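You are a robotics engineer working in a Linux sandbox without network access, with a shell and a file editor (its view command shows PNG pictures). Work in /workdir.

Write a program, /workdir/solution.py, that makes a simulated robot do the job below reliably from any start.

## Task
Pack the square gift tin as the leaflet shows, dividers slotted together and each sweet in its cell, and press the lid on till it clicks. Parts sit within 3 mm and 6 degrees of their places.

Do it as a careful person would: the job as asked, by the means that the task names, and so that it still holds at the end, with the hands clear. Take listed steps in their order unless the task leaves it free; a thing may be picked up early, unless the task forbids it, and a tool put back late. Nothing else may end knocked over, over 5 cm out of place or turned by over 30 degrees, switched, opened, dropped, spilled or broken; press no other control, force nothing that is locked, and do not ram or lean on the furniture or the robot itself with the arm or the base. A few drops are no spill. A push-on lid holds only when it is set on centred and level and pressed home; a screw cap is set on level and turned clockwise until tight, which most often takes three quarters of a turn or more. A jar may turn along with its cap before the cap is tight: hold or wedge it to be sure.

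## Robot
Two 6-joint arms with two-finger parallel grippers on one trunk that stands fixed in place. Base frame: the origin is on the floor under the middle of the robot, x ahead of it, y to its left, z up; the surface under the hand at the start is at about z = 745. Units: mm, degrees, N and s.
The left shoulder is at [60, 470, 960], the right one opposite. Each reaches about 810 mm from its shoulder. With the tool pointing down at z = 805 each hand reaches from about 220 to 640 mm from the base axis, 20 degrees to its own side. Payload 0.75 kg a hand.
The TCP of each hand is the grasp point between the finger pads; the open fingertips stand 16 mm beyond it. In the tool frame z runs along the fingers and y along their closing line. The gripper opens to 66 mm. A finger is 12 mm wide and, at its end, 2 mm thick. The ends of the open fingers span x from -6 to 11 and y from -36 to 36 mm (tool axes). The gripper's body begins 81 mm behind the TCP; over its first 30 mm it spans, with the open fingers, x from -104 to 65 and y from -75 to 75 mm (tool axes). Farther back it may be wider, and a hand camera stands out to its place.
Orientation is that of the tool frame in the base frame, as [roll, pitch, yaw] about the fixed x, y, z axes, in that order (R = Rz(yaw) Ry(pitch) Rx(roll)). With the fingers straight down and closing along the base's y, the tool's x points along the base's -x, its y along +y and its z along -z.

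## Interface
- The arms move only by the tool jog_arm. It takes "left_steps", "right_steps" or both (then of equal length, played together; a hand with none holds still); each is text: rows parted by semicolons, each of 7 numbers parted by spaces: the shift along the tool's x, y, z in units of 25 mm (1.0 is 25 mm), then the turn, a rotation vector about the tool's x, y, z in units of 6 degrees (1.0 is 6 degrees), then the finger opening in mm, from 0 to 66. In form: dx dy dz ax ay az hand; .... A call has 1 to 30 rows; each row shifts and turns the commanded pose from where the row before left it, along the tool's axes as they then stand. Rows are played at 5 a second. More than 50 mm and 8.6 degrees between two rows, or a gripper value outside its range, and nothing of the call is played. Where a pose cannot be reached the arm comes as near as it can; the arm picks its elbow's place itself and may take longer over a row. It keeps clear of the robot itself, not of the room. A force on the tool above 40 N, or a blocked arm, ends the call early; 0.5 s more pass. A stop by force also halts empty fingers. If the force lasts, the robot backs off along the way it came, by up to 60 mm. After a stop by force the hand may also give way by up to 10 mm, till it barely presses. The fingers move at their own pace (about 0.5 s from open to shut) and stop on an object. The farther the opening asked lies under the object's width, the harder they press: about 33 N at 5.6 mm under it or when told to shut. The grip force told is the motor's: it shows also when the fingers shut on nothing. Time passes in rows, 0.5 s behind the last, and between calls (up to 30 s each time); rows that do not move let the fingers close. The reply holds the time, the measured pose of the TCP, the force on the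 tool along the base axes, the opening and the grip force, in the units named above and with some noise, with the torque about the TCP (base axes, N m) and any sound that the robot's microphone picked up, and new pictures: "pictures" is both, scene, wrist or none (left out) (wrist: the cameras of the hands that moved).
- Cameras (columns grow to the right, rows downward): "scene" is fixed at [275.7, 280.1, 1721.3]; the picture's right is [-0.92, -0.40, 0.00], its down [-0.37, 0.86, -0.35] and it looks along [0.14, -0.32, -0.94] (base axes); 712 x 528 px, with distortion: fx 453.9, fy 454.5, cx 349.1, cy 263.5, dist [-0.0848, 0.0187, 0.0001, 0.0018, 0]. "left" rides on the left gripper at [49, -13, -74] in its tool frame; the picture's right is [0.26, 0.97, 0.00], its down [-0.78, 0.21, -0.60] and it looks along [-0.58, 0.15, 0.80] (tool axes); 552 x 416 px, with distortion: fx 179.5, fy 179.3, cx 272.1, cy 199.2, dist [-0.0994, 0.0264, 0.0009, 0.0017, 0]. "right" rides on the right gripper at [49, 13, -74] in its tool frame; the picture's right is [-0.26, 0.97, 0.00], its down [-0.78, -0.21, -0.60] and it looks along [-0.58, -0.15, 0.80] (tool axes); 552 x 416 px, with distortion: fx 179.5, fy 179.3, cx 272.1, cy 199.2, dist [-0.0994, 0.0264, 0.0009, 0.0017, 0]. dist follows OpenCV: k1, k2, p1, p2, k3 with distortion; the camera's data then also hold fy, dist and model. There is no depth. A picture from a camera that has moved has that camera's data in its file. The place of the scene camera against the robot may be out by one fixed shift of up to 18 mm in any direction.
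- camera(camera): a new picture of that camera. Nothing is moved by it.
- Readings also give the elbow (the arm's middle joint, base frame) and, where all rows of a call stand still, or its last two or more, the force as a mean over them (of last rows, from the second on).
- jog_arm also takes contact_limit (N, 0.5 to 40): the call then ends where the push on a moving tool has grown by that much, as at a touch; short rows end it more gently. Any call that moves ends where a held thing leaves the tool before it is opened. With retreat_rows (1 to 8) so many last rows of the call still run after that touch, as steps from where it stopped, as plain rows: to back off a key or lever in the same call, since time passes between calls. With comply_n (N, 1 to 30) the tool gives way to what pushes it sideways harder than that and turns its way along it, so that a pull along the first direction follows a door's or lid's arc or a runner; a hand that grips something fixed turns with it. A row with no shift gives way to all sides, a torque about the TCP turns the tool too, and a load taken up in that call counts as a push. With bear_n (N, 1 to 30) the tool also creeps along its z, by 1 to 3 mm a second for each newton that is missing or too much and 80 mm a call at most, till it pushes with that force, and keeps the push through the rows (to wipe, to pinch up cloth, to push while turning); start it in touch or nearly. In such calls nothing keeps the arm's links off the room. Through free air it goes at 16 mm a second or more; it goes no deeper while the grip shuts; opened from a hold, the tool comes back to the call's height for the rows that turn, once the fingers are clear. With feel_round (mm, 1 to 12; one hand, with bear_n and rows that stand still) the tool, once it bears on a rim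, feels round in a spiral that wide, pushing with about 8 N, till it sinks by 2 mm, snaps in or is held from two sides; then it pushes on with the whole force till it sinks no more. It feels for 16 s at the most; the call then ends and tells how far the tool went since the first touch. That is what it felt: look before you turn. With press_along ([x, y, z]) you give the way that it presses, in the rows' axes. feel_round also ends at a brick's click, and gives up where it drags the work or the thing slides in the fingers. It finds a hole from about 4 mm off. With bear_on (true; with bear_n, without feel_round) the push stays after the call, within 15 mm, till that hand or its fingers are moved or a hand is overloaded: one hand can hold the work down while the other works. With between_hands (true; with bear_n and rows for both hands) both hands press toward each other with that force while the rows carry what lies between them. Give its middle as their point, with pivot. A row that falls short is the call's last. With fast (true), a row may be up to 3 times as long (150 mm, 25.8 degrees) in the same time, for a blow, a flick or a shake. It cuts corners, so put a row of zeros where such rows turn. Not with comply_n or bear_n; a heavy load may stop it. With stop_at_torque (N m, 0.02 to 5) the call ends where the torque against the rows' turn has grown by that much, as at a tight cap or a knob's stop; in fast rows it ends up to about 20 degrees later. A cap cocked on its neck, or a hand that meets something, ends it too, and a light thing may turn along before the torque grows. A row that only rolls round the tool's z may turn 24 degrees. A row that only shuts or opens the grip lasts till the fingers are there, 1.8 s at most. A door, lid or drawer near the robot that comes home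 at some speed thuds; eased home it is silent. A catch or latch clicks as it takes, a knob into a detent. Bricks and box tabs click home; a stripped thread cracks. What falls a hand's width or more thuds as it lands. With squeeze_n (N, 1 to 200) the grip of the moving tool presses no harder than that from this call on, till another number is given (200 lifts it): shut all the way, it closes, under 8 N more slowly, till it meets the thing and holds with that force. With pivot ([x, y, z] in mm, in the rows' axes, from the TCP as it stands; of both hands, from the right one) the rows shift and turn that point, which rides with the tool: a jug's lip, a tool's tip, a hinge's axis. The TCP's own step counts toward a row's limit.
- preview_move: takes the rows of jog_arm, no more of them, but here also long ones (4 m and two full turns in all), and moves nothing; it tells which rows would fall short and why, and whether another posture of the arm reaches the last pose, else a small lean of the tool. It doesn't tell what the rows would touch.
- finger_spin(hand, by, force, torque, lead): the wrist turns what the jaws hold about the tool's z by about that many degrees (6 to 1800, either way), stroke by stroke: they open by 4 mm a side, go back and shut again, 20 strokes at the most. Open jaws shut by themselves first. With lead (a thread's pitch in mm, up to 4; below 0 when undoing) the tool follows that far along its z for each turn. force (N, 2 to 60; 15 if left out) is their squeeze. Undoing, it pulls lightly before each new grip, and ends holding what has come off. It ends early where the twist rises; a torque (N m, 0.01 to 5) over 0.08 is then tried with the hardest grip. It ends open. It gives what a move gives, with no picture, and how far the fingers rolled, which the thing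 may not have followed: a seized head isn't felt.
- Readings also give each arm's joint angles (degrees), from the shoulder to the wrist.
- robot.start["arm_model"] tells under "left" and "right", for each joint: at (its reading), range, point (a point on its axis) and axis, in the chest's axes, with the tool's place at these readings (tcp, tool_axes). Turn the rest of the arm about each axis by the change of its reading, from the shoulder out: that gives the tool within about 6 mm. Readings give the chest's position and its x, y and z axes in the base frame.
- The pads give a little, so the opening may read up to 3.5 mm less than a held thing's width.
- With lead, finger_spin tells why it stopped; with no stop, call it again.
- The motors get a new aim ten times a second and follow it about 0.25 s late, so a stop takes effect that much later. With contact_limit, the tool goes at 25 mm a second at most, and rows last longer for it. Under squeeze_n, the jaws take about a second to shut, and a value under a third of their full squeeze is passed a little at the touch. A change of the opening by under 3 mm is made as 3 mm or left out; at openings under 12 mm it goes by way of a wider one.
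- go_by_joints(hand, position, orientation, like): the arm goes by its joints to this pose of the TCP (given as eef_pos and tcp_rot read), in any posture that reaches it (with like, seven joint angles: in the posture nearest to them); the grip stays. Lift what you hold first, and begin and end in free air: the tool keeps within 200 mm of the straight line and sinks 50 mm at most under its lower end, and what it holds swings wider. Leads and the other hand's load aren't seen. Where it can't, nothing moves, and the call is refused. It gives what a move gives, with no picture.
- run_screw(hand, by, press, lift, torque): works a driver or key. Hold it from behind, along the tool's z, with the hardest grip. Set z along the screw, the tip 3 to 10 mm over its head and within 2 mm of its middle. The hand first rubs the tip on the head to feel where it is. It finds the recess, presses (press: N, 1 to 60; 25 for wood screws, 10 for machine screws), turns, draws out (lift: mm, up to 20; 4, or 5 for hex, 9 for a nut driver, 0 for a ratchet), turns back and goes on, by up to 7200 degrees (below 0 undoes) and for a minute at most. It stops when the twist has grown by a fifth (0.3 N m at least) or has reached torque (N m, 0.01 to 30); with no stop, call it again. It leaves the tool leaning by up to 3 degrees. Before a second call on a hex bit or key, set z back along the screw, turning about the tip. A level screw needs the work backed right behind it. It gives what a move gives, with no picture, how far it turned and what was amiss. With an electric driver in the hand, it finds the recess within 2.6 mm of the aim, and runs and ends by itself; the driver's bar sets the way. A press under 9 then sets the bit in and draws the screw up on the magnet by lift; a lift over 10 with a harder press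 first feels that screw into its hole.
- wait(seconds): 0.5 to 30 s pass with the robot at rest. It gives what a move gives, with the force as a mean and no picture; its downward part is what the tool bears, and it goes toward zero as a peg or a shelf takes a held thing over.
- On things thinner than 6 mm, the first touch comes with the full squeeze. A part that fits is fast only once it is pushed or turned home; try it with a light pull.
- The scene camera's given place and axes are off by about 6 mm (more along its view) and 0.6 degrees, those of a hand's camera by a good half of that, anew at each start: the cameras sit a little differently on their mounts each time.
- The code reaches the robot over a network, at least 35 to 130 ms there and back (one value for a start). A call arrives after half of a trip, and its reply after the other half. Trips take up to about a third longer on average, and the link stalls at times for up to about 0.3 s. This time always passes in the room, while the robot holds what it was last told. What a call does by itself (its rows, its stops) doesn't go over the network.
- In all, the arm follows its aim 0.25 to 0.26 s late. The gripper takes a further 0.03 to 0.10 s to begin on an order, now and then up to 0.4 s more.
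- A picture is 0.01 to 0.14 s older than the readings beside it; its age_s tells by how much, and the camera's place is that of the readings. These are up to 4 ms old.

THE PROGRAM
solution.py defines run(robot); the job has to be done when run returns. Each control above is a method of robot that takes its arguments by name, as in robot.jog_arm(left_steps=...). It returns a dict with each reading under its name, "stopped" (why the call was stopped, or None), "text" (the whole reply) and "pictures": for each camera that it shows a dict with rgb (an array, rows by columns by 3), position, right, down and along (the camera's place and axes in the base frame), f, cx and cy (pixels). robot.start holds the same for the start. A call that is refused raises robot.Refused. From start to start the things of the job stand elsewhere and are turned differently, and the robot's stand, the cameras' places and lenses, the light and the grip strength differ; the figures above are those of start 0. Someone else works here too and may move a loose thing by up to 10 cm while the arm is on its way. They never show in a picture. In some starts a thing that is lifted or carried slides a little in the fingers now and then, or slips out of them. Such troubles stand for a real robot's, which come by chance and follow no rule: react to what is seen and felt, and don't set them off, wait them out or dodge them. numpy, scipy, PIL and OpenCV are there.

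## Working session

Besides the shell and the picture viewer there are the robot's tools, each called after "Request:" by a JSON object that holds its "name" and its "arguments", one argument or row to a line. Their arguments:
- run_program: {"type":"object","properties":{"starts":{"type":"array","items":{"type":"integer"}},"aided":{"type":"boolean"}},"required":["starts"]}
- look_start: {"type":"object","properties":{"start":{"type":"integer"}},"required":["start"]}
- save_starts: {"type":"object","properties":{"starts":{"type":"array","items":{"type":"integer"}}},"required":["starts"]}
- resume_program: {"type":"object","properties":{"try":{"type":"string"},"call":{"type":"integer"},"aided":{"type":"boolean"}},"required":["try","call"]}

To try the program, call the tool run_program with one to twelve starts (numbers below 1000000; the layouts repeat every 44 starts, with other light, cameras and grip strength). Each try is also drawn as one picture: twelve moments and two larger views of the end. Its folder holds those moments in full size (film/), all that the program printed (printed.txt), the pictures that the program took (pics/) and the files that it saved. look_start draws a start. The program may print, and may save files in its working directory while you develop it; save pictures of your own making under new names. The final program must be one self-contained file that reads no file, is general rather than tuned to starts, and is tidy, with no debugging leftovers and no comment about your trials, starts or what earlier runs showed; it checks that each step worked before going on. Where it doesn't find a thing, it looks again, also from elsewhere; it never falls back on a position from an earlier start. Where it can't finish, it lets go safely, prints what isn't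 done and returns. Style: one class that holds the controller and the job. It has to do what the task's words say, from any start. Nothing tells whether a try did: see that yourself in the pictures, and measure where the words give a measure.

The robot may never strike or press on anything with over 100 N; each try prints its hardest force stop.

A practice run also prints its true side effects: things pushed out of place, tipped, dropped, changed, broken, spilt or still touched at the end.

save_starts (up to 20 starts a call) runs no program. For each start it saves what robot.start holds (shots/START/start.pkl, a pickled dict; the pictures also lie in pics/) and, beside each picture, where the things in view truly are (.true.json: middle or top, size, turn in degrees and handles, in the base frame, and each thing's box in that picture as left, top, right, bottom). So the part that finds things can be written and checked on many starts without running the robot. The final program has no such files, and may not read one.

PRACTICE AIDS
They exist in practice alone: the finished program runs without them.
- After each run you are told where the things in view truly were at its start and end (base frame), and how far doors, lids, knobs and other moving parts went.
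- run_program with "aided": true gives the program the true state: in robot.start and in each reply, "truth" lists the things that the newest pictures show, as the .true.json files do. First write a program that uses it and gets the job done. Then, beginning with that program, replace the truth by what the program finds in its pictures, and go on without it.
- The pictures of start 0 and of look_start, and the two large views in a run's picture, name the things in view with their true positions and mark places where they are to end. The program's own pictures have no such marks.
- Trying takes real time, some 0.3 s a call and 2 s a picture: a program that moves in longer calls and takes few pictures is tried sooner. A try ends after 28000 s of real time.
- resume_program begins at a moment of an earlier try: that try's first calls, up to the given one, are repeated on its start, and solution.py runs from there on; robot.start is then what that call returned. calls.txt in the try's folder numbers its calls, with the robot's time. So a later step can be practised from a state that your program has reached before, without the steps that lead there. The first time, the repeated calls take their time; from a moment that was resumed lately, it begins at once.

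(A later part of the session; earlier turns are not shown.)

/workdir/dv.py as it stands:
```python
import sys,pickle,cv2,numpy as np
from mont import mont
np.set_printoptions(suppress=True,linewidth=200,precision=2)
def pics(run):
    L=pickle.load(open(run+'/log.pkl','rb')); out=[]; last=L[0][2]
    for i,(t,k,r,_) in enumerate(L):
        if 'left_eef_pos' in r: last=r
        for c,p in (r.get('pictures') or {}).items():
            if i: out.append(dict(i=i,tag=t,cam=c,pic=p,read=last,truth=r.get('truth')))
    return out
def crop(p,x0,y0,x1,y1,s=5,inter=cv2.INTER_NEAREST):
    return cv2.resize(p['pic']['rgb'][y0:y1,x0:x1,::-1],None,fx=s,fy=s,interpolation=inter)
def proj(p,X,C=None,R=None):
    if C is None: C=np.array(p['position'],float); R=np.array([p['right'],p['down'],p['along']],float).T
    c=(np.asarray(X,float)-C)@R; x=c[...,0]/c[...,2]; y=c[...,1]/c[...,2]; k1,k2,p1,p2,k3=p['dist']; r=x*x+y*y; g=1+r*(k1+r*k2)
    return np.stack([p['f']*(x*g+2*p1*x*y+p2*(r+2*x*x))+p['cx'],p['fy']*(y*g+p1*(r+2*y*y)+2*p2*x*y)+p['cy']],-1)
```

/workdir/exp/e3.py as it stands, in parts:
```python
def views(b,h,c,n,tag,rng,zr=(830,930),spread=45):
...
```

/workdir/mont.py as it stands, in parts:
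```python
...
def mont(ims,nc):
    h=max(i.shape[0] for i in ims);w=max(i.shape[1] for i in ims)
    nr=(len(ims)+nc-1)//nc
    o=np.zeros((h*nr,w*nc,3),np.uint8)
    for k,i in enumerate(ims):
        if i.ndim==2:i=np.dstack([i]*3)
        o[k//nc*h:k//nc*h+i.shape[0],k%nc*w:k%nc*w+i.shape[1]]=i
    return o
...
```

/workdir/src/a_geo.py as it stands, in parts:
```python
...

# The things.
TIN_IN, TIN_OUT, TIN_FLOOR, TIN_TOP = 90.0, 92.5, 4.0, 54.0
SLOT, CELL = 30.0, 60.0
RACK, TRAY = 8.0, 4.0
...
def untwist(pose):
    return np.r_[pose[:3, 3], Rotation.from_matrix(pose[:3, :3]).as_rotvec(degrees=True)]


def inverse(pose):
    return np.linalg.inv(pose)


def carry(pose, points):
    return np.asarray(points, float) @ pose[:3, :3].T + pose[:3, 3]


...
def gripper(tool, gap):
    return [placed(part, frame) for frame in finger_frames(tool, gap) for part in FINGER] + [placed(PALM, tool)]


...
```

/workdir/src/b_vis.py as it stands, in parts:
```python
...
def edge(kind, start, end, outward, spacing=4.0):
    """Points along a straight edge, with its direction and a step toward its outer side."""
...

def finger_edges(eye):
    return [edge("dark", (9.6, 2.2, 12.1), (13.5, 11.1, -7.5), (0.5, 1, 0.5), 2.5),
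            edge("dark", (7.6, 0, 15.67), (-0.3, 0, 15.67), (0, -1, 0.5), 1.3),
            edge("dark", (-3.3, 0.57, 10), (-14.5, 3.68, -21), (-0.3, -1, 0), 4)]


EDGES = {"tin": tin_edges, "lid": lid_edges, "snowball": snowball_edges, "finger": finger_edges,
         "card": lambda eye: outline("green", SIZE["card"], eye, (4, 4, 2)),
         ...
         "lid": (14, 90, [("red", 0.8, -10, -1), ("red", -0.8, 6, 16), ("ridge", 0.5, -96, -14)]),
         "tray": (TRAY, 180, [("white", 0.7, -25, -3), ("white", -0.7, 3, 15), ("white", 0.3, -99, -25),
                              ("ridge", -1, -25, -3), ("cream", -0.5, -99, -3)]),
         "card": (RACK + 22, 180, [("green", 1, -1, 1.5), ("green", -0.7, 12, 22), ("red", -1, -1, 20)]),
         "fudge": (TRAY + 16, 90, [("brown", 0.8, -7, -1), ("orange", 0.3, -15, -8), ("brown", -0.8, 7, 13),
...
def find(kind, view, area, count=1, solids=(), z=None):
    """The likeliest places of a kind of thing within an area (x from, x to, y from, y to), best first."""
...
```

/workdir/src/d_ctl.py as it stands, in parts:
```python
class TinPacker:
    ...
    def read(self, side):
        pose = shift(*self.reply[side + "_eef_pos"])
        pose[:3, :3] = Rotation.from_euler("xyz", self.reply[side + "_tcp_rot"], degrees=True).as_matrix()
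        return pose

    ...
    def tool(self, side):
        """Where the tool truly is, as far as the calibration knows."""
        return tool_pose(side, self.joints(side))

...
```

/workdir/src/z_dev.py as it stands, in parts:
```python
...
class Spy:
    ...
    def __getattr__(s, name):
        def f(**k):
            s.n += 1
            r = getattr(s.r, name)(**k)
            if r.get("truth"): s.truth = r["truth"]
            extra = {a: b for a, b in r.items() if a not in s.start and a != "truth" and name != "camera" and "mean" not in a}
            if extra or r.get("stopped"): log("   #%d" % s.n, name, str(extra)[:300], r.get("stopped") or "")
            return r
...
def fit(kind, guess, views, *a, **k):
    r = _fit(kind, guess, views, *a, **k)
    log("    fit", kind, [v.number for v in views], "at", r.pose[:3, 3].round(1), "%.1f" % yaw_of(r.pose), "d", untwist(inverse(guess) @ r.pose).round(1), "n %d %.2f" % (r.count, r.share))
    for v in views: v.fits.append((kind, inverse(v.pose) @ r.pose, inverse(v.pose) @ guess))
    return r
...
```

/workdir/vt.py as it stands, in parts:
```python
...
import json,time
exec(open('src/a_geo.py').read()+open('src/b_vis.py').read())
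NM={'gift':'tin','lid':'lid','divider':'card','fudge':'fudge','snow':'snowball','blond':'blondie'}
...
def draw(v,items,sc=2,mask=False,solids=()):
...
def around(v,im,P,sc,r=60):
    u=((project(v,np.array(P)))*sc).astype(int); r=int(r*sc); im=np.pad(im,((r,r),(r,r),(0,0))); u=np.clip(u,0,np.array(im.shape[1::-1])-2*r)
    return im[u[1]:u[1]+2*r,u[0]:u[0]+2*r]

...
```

```bash
cd /workdir && cat >> vt.py <<'E'

def load(run):
    V=[SimpleNamespace(**d) for d in pickle.load(open(f'runs/{run}/views.pkl','rb'))]
    for i,v in enumerate(V): v.rgb=v.rgb.astype(np.float32); v.number=i
    return V
def bgr(v,sc=1): return cv2.resize(v.rgb[:,:,::-1].astype(np.uint8),None,fx=sc,fy=sc,interpolation=cv2.INTER_AREA if sc<1 else cv2.INTER_CUBIC)
def label(im,t): im=im.copy(); cv2.putText(im,str(t),(4,16),0,.5,(0,0,0),3); cv2.putText(im,str(t),(4,16),0,.5,(255,255,0),1); return im
S8=[1, 6, 11, 15, 18, 19, 20, 26, 2, 13, 27, 30]
E
cat runs/008_start1/log.txt; python -c "
from vt import *
cv2.imwrite('v/a.png',mont([label(bgr(load(f'008_start{s}')[2],.7),s) for s in S8],4))
cv2.imwrite('v/b.png',mont([label(bgr(v,.6),s) for s in S8[:5] for v in load(f'008_start{s}')[3:]],6))
"
```

```text
   #4 jog_arm {"left joints allow a turn about the tool's z of": [110.0, -240.0]} 
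      #4 fingers l (30,) {} 30.0 0.0
   #6 jog_arm {"left joints allow a turn about the tool's z of": [110.0, -240.0]} 
      #6 fingers l (0,) {} 0.0 25.7
   #8 jog_arm {"right joints allow a turn about the tool's z of": [240.0, -110.0]} 
      #8 fingers r (30,) {} 30.0 0.1
   #10 jog_arm {"right joints allow a turn about the tool's z of": [240.0, -110.0]} 
      #10 fingers r (0,) {} 0.0 25.5
   #12 jog_arm {"left joints allow a turn about the tool's z of": [100.0, -250.0]} 
      #12 move l [ 520.  420. 1020.] miss [-1.1  0.2 -1.8] trim [ 0.   -0.06 -0.01 -0.02 -0.09 -0.  ] F [1.0, -0.4, 0.0] gap 0.0
   #14 jog_arm {"left joints allow a turn about the tool's z of": [120.0, -230.0]} 
      #14 move l [ 500.  240. 1020.] miss [-1.4 -0.  -1. ] trim [ 0.01 -0.05 -0.07  0.01 -0.14 -0.09] F [-3.3, 2.0, -3.3] gap 0.0
   #16 jog_arm {"left joints allow a turn about the tool's z of": [130.0, -210.0]} 
      #16 move l [ 450.   70. 1020.] miss [-2.2 -0.1 -0.2] trim [ 0.04  0.06 -0.28  0.06 -0.08 -0.11] F [-5.0, 3.1, -3.1] gap 0.0
   #18 jog_arm {"left joints allow a turn about the tool's z of": [110.0, -240.0]} 
      #18 move l [ 380.  480. 1020.] miss [2.  0.7 2.9] trim [ 0.04  0.02 -0.07  0.02 -0.16 -0.06] F [1.6, 0.2, 1.1] gap 0.0
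   #19 jog_arm {"right joints allow a turn about the tool's z of": [250.0, -100.0]} 
      #19 move r [ 520. -420. 1020.] miss [-0.5  0.8 -0.3] trim [-0.03  0.01 -0.03 -0.01 -0.01  0.  ] F [2.9, 0.5, 1.3] gap 0.0
   #21 jog_arm {"right joints allow a turn about the tool's z of": [230.0, -120.0]} 
      #21 move r [ 500. -240. 1020.] miss [-0.1  0.1 -0.2] trim [-0.04 -0.06  0.08  0.01 -0.13 -0.04] F [-0.1, 0.4, -0.4] gap 0.0
   #23 jog_arm {"right joints allow a turn about the tool's z of": [210.0, -130.0]} 
      #23 move r [ 450.  -70. 1020.] miss [-0.8  0.2  1.3] trim [-0.07 -0.08  0.19  0.02 -0.25 -0.02] F [-5.8, -5.6, -4.8] gap 0.0
   #25 jog_arm {"right joints allow a turn about the tool's z of": [240.0, -110.0]} 
      #25 move r [ 380. -480. 1020.] miss [ 0.  -0.2  0.1] trim [-0.1   0.01  0.1   0.09 -0.11 -0.04] F [1.1, -1.1, 1.3] gap 0.0
```

View /workdir/v/a.png

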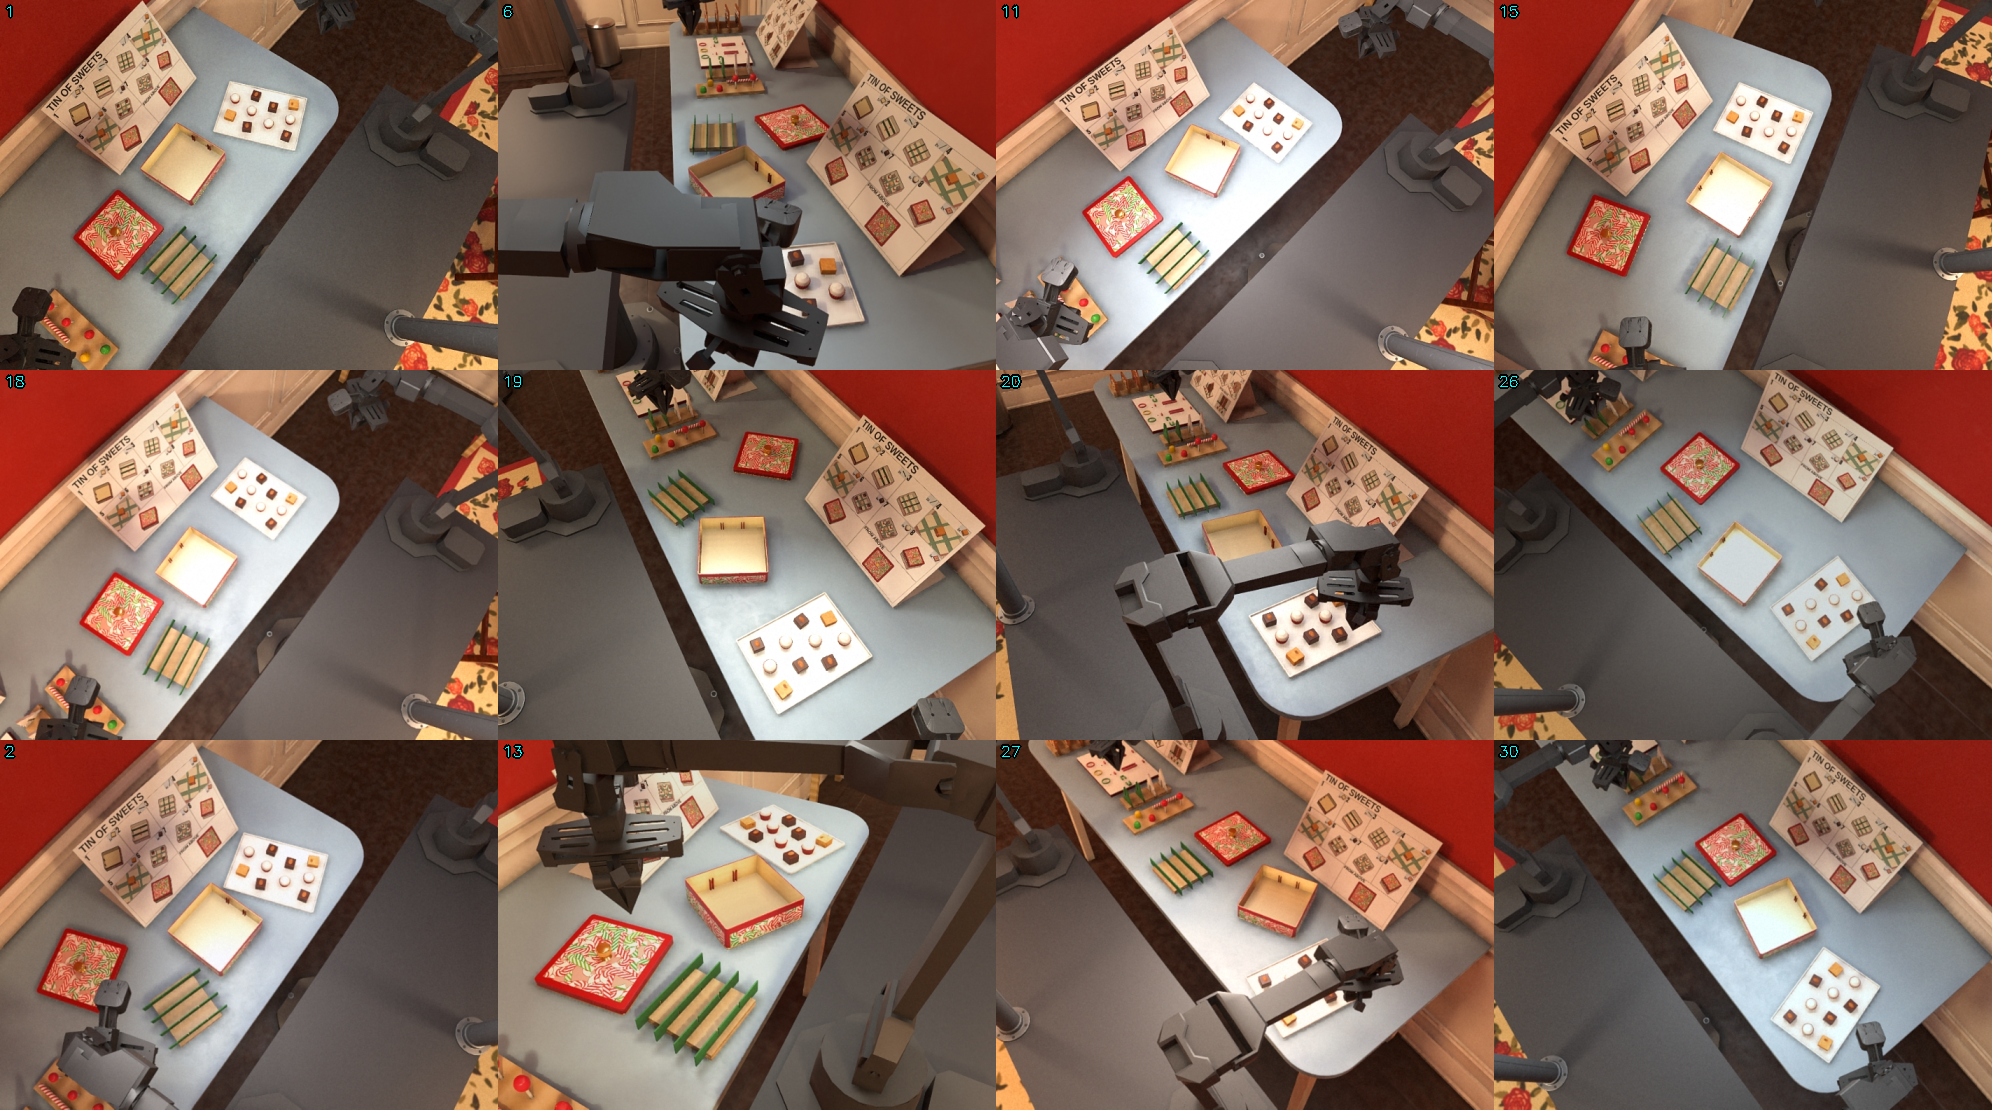

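View /workdir/v/b.png

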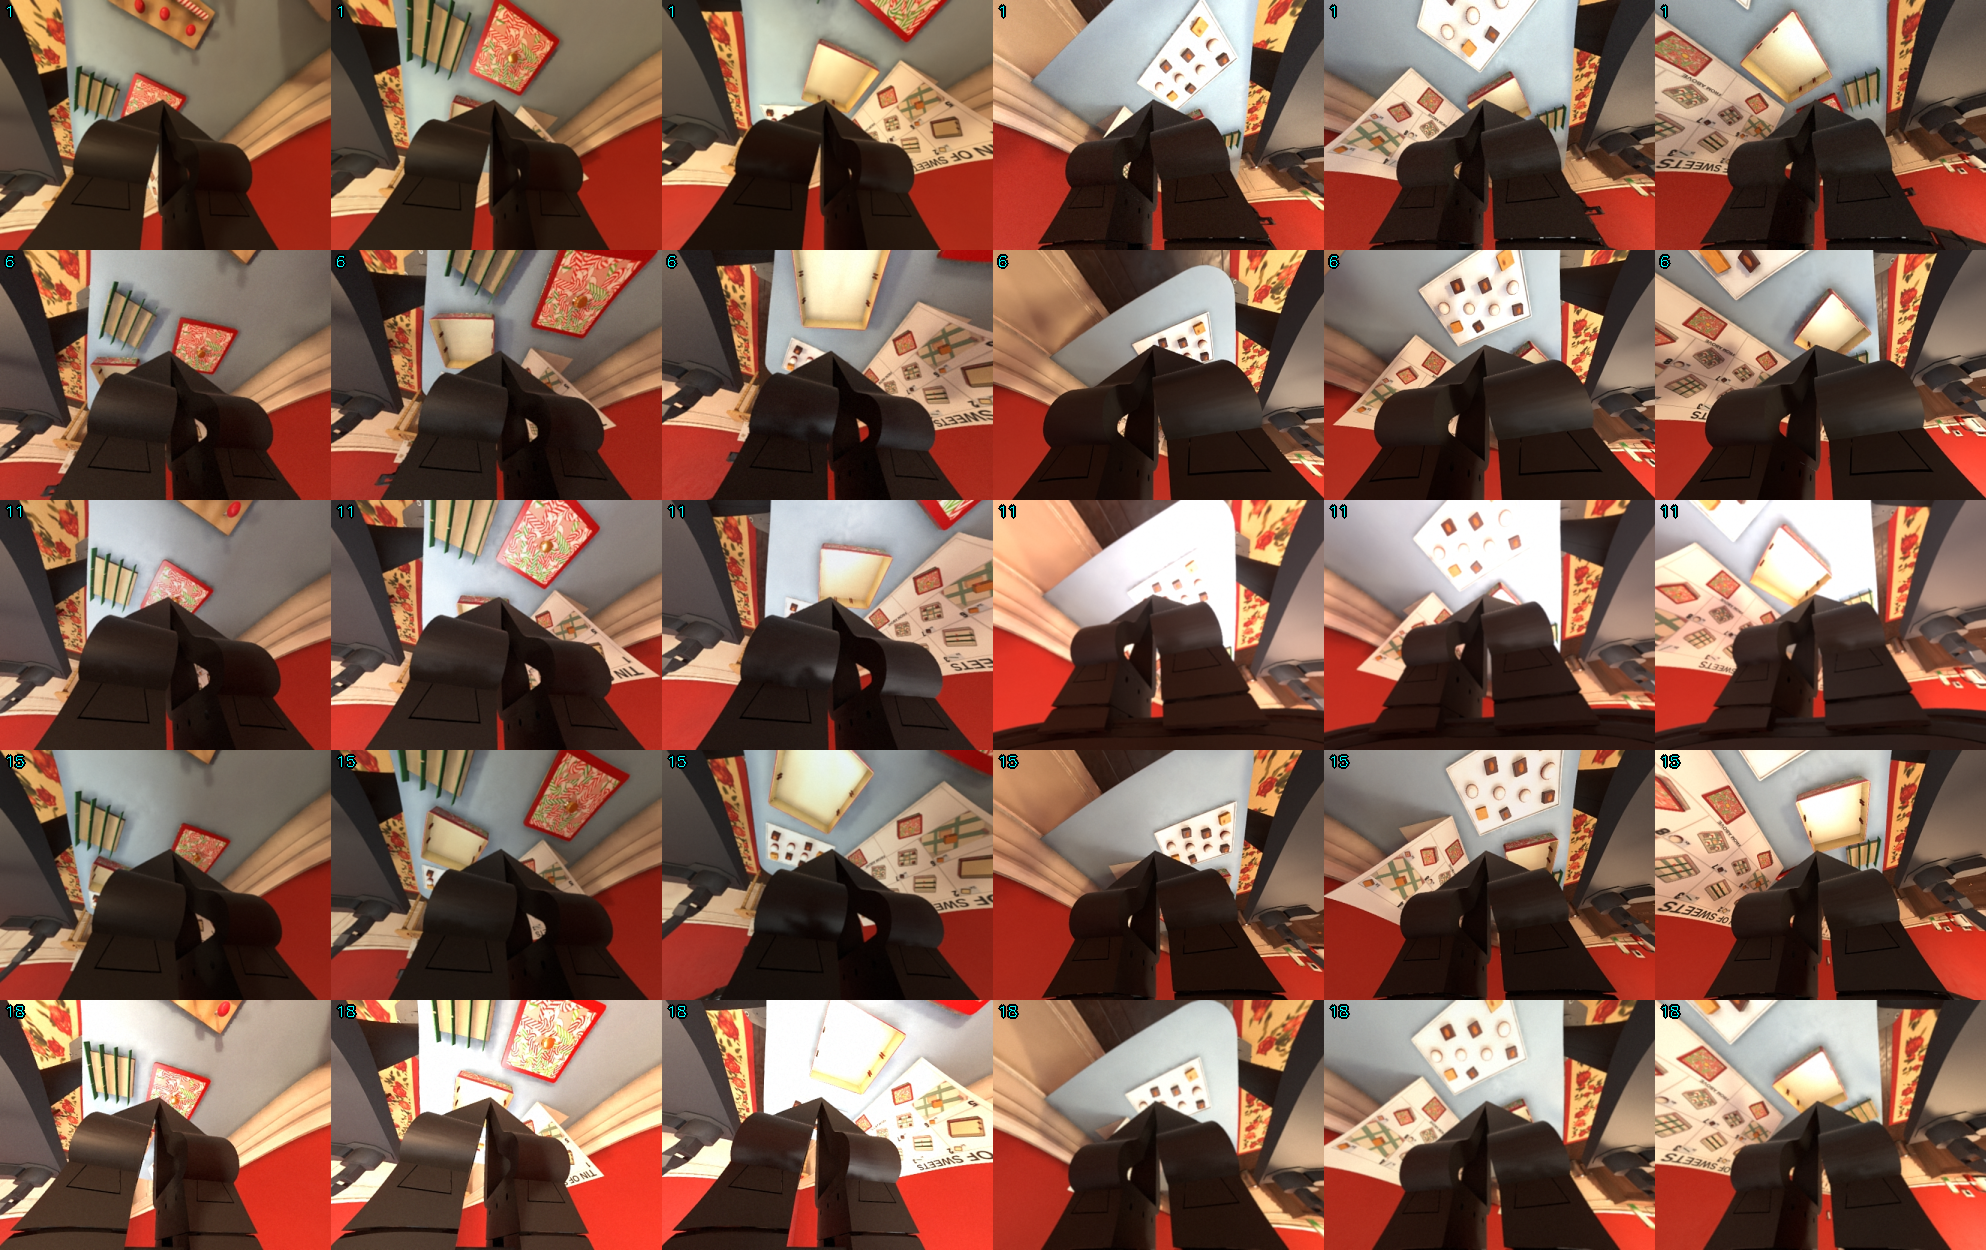

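```bash
cd /workdir && sed -i 's/and "mean" not in a}/and "mean" not in a and "allow a turn" not in a}/' src/z_dev.py && python - <<'E'
import re
s=open('src/b_vis.py').read()
s=s.replace('''def finger_edges(eye):
    return [edge("dark", (9.6, 2.2, 12.1), (13.5, 11.1, -7.5), (0.5, 1, 0.5), 2.5),
            edge("dark", (7.6, 0, 15.67), (-0.3, 0, 15.67), (0, -1, 0.5), 1.3),
            edge("dark", (-3.3, 0.57, 10), (-14.5, 3.68, -21), (-0.3, -1, 0), 4)]
''','''def finger_edges(eye):
    one = [edge("dark", (9.6, 2.2, 12.1), (13.5, 11.1, -7.5), (0.5, 1, 0.5), 2.5),
           edge("dark", (7.6, 0, 15.67), (-0.3, 0, 15.67), (0, -1, 0.5), 1.3),
           edge("dark", (-3.3, 0.57, 10), (-14.5, 3.68, -21), (-0.3, -1, 0), 4)]
    return [(kind, (points + (0, SHOWN_GAP / 2, 0)) * flip, along * flip, outward * flip)
            for kind, points, along, outward in one for flip in ((1, 1, 1), (1, -1, 1))]
''').replace('"finger": finger_edges','"fingers": finger_edges')
s=s.replace('''         "tray": (TRAY, 180, [("white", 0.7, -25, -3), ("white", -0.7, 3, 15), ("white", 0.3, -99, -25),
                              ("ridge", -1, -25, -3), ("cream", -0.5, -99, -3)]),
''','')
open('src/b_vis.py','w').write(s)
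s=open('src/a_geo.py').read()
s=s.replace("\n# The things.","SHOWN_GAP = 30.0                                            # opening at which a camera measures its fingers\n\n# The things.")
open('src/a_geo.py','w').write(s)
E
cat > t4.py <<'E'
from vt import *
ims=[]
for s in S8:
    V=load(f'008_start{s}')
    for v in V[:2]:
        H=v.hands; v.hands=[]
        f=fit('fingers',v.tool,[v],[3,3,3,.4,.4,.4],18); print(s,v.side,untwist(inverse(v.tool)@f.pose),f.count,round(f.share,2))
        v.hands=gripper(f.pose,30)
        ims.append(label(draw(v,[('fingers',f.pose)],1,True)[110:330,110:440],s))
cv2.imwrite('v/a.png',mont(ims,6))
E
python t4.py
```

```text
1 left [-0.08 -2.09 -1.75 -0.03  0.    0.12] 45.0 0.98
1 right [-1.03 -1.08 -1.07  0.08  0.01 -0.29] 46.0 1.0
6 left [-0.77  2.51 -3.8  -0.22  0.06  0.28] 42.0 0.91
6 right [ 3.85  1.22 -5.33  0.02  0.1  -0.18] 46.0 1.0
11 left [ 4.03  2.03 -3.84  0.1   0.04  0.03] 44.0 0.96
11 right [ 3.18 -0.06  3.59 -0.05 -0.02 -0.06] 44.0 0.96
15 left [ 0.77  2.82 -3.86  0.12 -0.05  0.11] 44.0 0.96
15 right [-3.56  0.36 -1.42  0.33 -0.04 -0.35] 43.0 0.93
18 left [-2.41 -5.31  1.4  -0.08  0.08  0.27] 46.0 1.0
18 right [-3.25  1.08 -3.37  0.09 -0.04 -0.26] 46.0 1.0
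19 left [-2.09  1.68 -0.88 -0.07 -0.09  0.18] 46.0 1.0
19 right [ 0.42 -1.91 -2.03 -0.13 -0.01  0.07] 44.0 0.96
20 left [-1.56 -3.12  6.43 -0.19 -0.01  0.43] 46.0 1.0
20 right [-3.53  0.91  1.84 -0.15 -0.1   0.  ] 44.0 0.96
26 left [ 3.72 -0.71 -0.53  0.06  0.02  0.21] 46.0 1.0
26 right [-0.29  1.68 -0.39  0.01 -0.07 -0.19] 46.0 1.0
2 left [ 1.01  1.71  5.58 -0.07  0.05  0.23] 43.0 0.93
2 right [ 1.31  0.9  -1.89 -0.09  0.08 -0.  ] 41.0 0.89
13 left [ 0.43 -0.56 -0.03 -0.11 -0.02  0.32] 46.0 1.0
13 right [-0.97  3.25  2.33 -0.07 -0.03 -0.16] 44.0 0.96
27 left [ 1.24 -1.33  2.56  0.12 -0.02  0.08] 43.0 0.93
27 right [-2.32 -1.71  1.09 -0.02  0.03 -0.19] 46.0 1.0
30 left [-0.17  0.42 -0.92 -0.03 -0.02  0.24] 44.0 0.96
30 right [-1.5  -1.92  5.71 -0.12 -0.03 -0.12] 46.0 1.0
```

View /workdir/v/a.png

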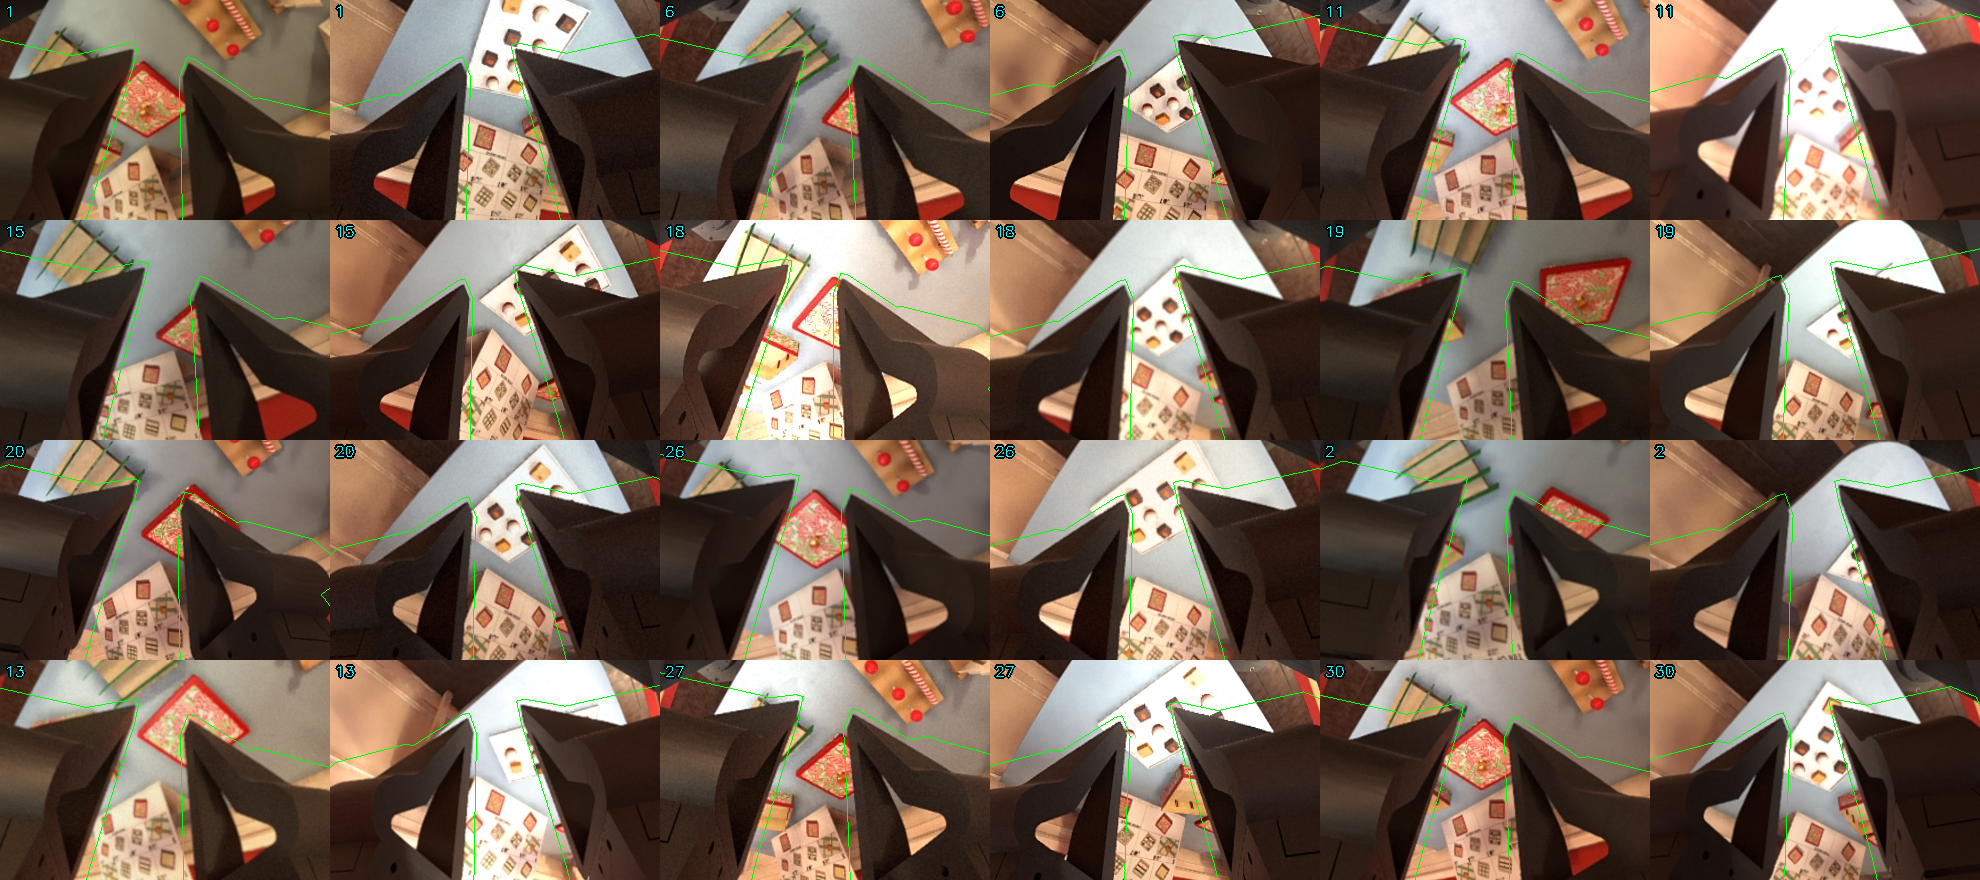

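```bash
cd /workdir && cat > t5.py <<'E'
from vt import *
from multiprocessing import Pool
cv2.setNumThreads(1)
def one(s):
    V=load(f'008_start{s}'); M={}; o=[]; ims=[]
    for v in V[:2]:
        v.hands=[]; M[v.side]=inverse(fit('fingers',v.tool,[v],[3,3,3,.4,.4,.4],18).pose)@v.pose
    for v in V[3:]: v.pose=v.tool@M[v.side]
    for i in(2,5,8):
        v=V[i]; t='[%d]'%i; items=[]
        for sc,p in find('tin',v,(330,700,-230,230),2):
            f=fit('tin',p,[v],[6,6,8,3,3,3],12); t+=' %.2f n%d %.2f'%(sc,f.count,f.share); items.append(('tin',f.pose))
        o.append(t+str(items[0][1][:3,3].round()))
        ims.append(label(around(v,draw(v,items[:1],1.5),carry(items[0][1],[0,0,54]),1.5,110),s))
    return str(s)+' '+' | '.join(o),ims
R=Pool(2).map(one,S8)
for r in R: print(r[0])
cv2.imwrite('v/a.png',mont([i for r in R for i in r[1][1:]],6))
E
OMP_NUM_THREADS=1 python t5.py
```

```text
1 [2] 0.63 n206 0.87 0.21 n46 0.19[540. -54. 754.] | [5] 0.39 n151 0.83 0.20 n69 0.53[517. -39. 750.] | [8] 0.50 n208 0.87 0.26 n80 0.51[539. -32. 745.]
6 [2] 0.12 n56 0.41 0.11 n25 0.34[515. 217. 749.] | [5] 0.53 n193 0.89 0.16 n68 0.56[458.  71. 748.] | [8] 0.54 n120 0.97 0.14 n79 0.34[453.  85. 747.]
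11 [2] 0.46 n236 1.00 0.17 n70 0.29[555.  -7. 764.] | [5] 0.41 n181 1.00 0.19 n61 0.60[549. -20. 753.] | [8] 0.44 n175 0.92 0.17 n45 0.54[547.  -3. 749.]
15 [2] 0.44 n239 1.00 0.14 n63 0.30[416.  38. 758.] | [5] 0.46 n216 1.00 0.18 n49 0.33[411.  53. 745.] | [8] 0.40 n248 0.98 0.12 n74 0.56[426.  37. 743.]
18 [2] 0.42 n238 1.00 0.10 n66 0.32[525.  68. 760.] | [5] 0.25 n227 0.97 0.11 n60 0.51[518.  55. 747.] | [8] 0.50 n154 0.92 0.17 n73 0.37[516.  64. 749.]
19 [2] 0.57 n217 0.92 0.10 n81 0.34[411. 149. 756.] | [5] 0.30 n116 1.00 0.19 n51 0.42[399. 157. 747.] | [8] 0.36 n71 1.00 0.15 n26 0.17[426. 179. 754.]
20 [2] 0.36 n170 0.75 0.07 n5 0.09[412.  38. 753.] | [5] 0.47 n214 0.97 0.25 n66 0.69[392.  44. 749.] | [8] 0.34 n226 0.94 0.18 n65 0.49[408.  57. 755.]
26 [2] 0.30 n236 0.99 0.20 n55 0.23[397. -72. 760.] | [5] 0.52 n202 1.00 0.11 n75 0.53[403. -61. 747.] | [8] 0.42 n218 1.00 0.24 n64 0.50[407. -48. 747.]
2 [2] 0.49 n236 1.00 0.09 n29 0.12[467. 127. 751.] | [5] 0.38 n177 1.00 0.26 n62 0.47[468. 126. 746.] | [8] 0.28 n76 0.53 0.16 n39 0.59[331. 168. 750.]
13 [2] 0.62 n223 1.00 0.08 n41 0.19[409. 137. 749.] | [5] 0.33 n151 1.00 0.22 n71 0.53[411. 128. 745.] | [8] 0.32 n95 1.00 0.09 n30 0.13[417. 127. 742.]
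27 [2] 0.51 n196 0.85 0.14 n97 0.43[599. -42. 755.] | [5] 0.46 n131 0.79 0.10 n65 0.52[585. -47. 742.] | [8] 0.48 n232 0.86 0.18 n58 0.54[591. -56. 747.]
30 [2] 0.44 n233 0.99 0.20 n57 0.24[548. -15. 769.] | [5] 0.58 n219 1.00 0.19 n66 0.58[539.   5. 742.] | [8] 0.36 n200 1.00 0.16 n58 0.37[529.  15. 754.]
```

View /workdir/v/a.png

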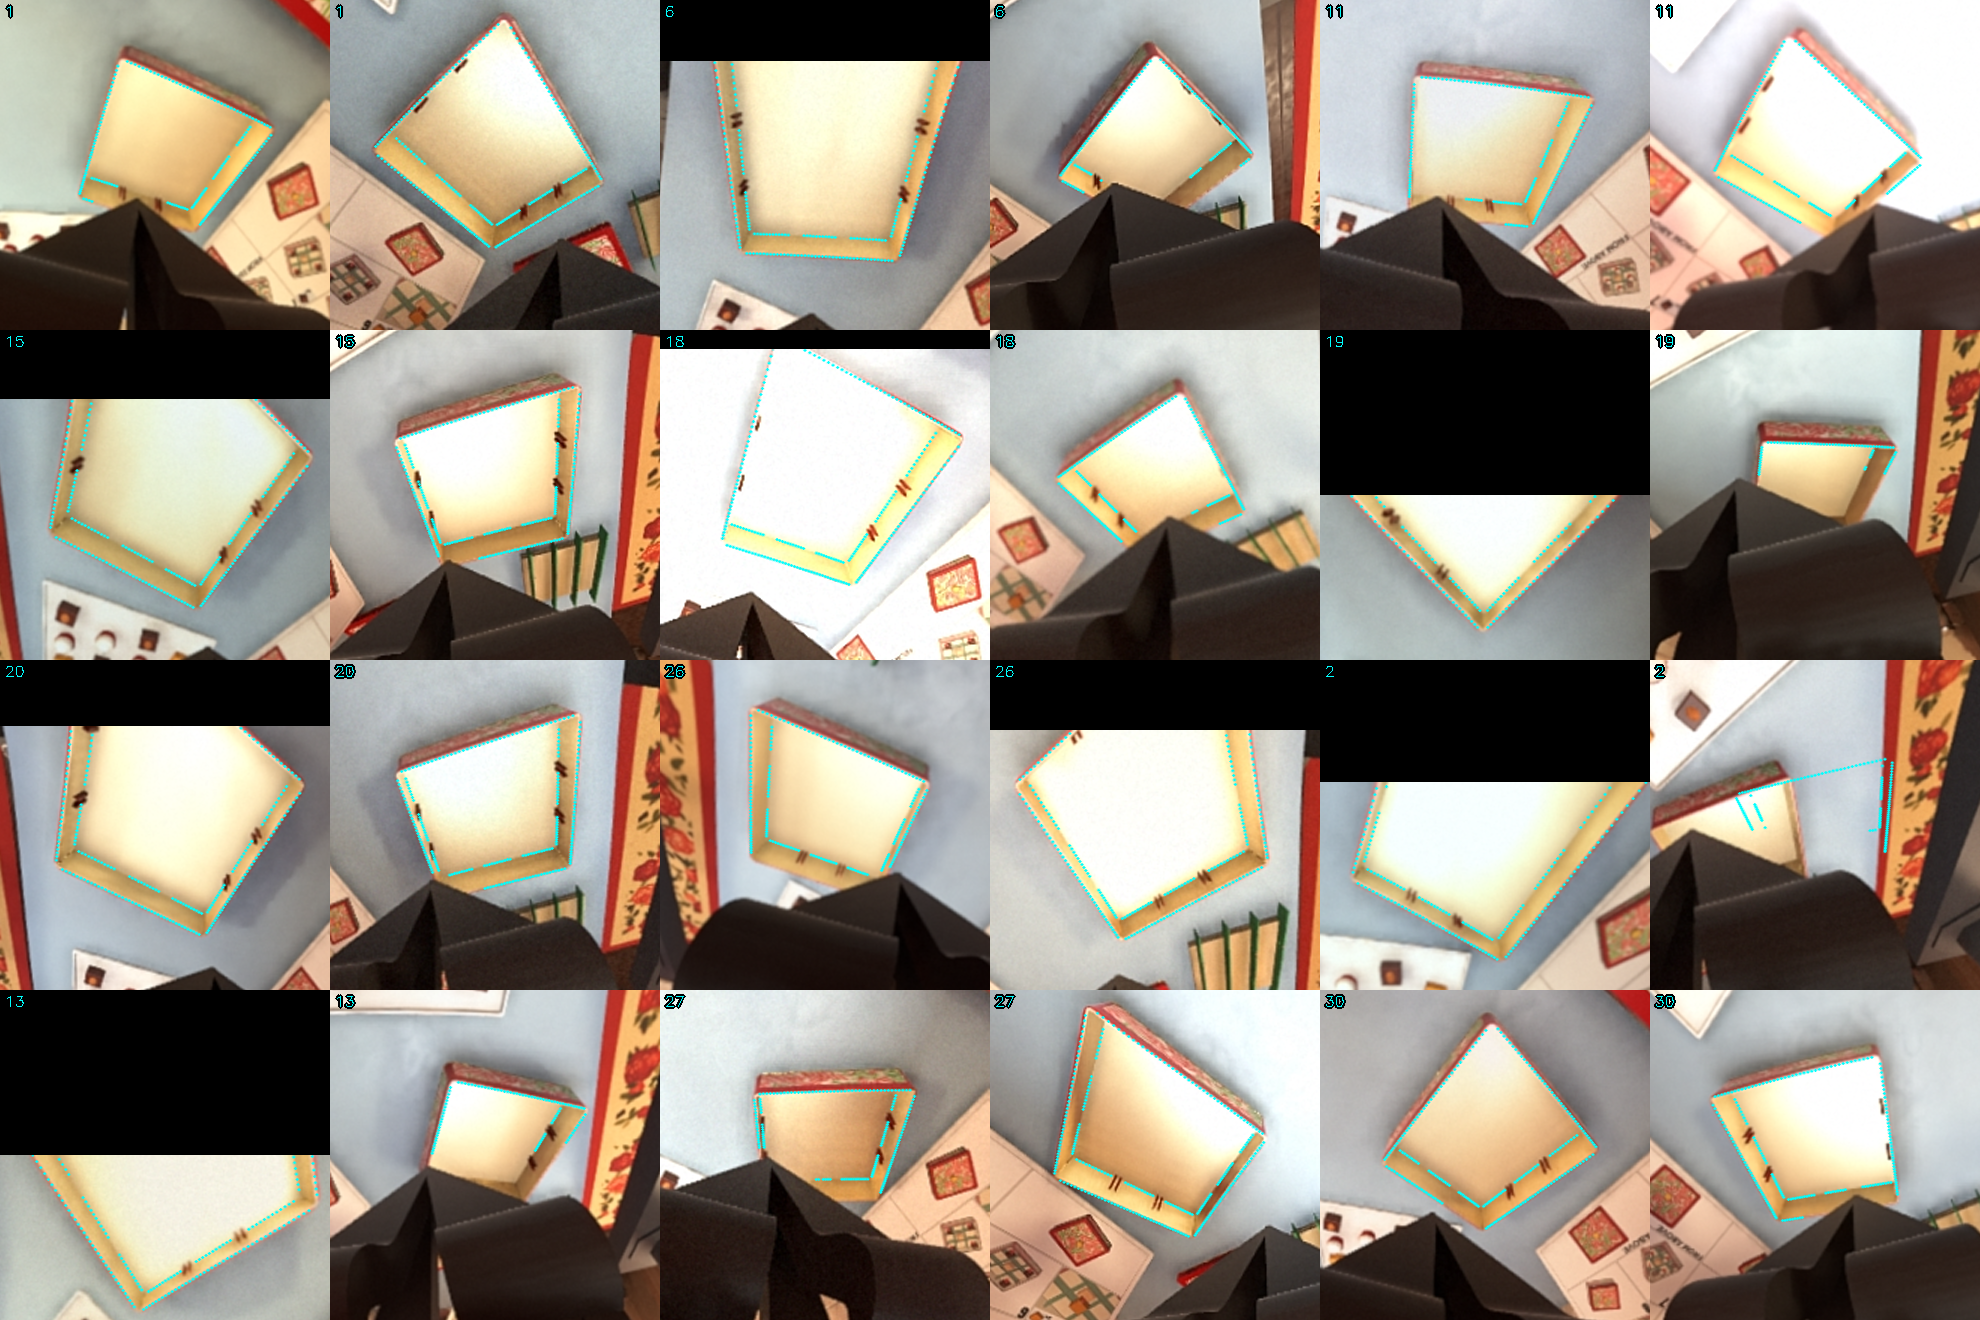

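```bash
cd /workdir && cat > t6.py <<'E'
from vt import *
from multiprocessing import Pool
cv2.setNumThreads(1)
def one(s):
    V=load(f'008_start{s}'); M={}; o=[]; ims=[]
    for v in V[:2]:
        v.hands=[]; M[v.side]=inverse(fit('fingers',v.tool,[v],[3,3,3,.4,.4,.4],18).pose)@v.pose
    for v in V[3:]: v.pose=v.tool@M[v.side]
    for i,ks,area in((3,(('card',5),('lid',2)),(220,850,60,600)),(7,(('fudge',5),('blondie',3),('snowball',5)),(250,720,-520,-20))):
        v=V[i]; items=[]
        for k,n in ks:
            t=k[0]
            for sc,p in find(k,v,area,n):
                f=fit(k,p,[v],[3,3,4,1,1,3],6); t+=' %d/%d'%(sc*100,f.share*100); items.append((k,f.pose,(255,255,0) if f.share>.6 else (255,0,255)))
            o.append(t)
        if i==7: ims.append(label(around(v,draw(v,items,2),np.median([i[1][:3,3] for i in items],0),2,100),s))
    return str(s)+' '+' | '.join(o),ims
R=Pool(2).map(one,S8)
for r in R: print(r[0])
cv2.imwrite('v/a.png',mont([i for r in R for i in r[1]],4))
E
OMP_NUM_THREADS=1 python t6.py
```

```text
1 c 95/67 91/68 42/55 22/7 18/13 | l 50/74 23/23 | f 100/100 48/53 45/43 45/25 41/16 | b 99/93 29/6 23/0 | s 60/66 60/45 58/27 57/31 55/41
6 c 88/100 74/100 37/86 22/29 21/32 | l 83/85 30/11 | f 107/100 102/100 101/100 99/100 72/85 | b 99/100 99/100 39/8 | s 55/50 53/45 52/68 52/36 51/19
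11 c 95/70 94/91 70/91 48/85 20/19 | l 48/85 27/19 | f 93/100 72/100 50/63 35/26 31/22 | b 85/84 33/0 18/4 | s 75/53 69/30 61/10 57/50 57/38
15 c 98/64 96/68 89/88 53/90 27/11 | l 66/81 19/10 | f 107/100 104/100 101/100 96/100 51/48 | b 99/100 59/4 49/12 | s 71/66 61/53 61/7 57/17 56/6
18 c 96/62 92/100 90/74 89/92 25/17 | l 75/99 26/27 | f 104/100 100/100 96/100 84/100 74/37 | b 98/100 52/68 30/22 | s 62/28 58/58 55/7 53/36 53/40
19 c 90/52 84/57 78/65 59/98 21/17 | l 89/81 20/32 | f 83/100 72/100 65/60 63/100 59/37 | b 94/100 59/41 57/36 | s 62/47 58/65 57/16 54/24 52/56
20 c 97/65 93/66 88/89 60/95 26/8 | l 84/94 23/10 | f 105/100 102/98 100/100 96/100 54/57 | b 99/100 46/10 45/35 | s 68/77 58/41 58/13 53/38 53/22
26 c 95/69 90/68 27/35 20/22 18/13 | l 57/82 20/13 | f 101/100 100/100 54/46 51/25 50/29 | b 99/100 69/6 62/40 | s 72/86 61/62 60/33 60/30 59/30
2 c 89/93 68/95 27/59 20/16 19/27 | l 91/90 23/33 | f 96/100 95/100 93/100 60/65 59/12 | b 99/100 48/13 38/9 | s 64/60 64/60 60/60 56/4 56/21
13 c 90/84 83/59 70/36 67/100 27/23 | l 89/98 23/53 | f 99/100 95/100 91/100 75/100 66/34 | b 92/100 67/86 58/37 | s 70/68 60/58 58/22 57/20 54/4
27 c 45/84 38/40 20/7 19/62 16/10 | l 48/74 24/15 | f 102/100 101/100 47/22 46/32 43/79 | b 99/100 67/40 58/0 | s 61/88 60/66 56/29 55/47 54/19
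30 c 94/70 83/78 56/85 20/17 19/39 | l 63/83 35/17 | f 106/100 105/100 105/100 100/100 48/100 | b 99/100 55/5 29/0 | s 63/48 58/59 54/9 53/22 52/20
```

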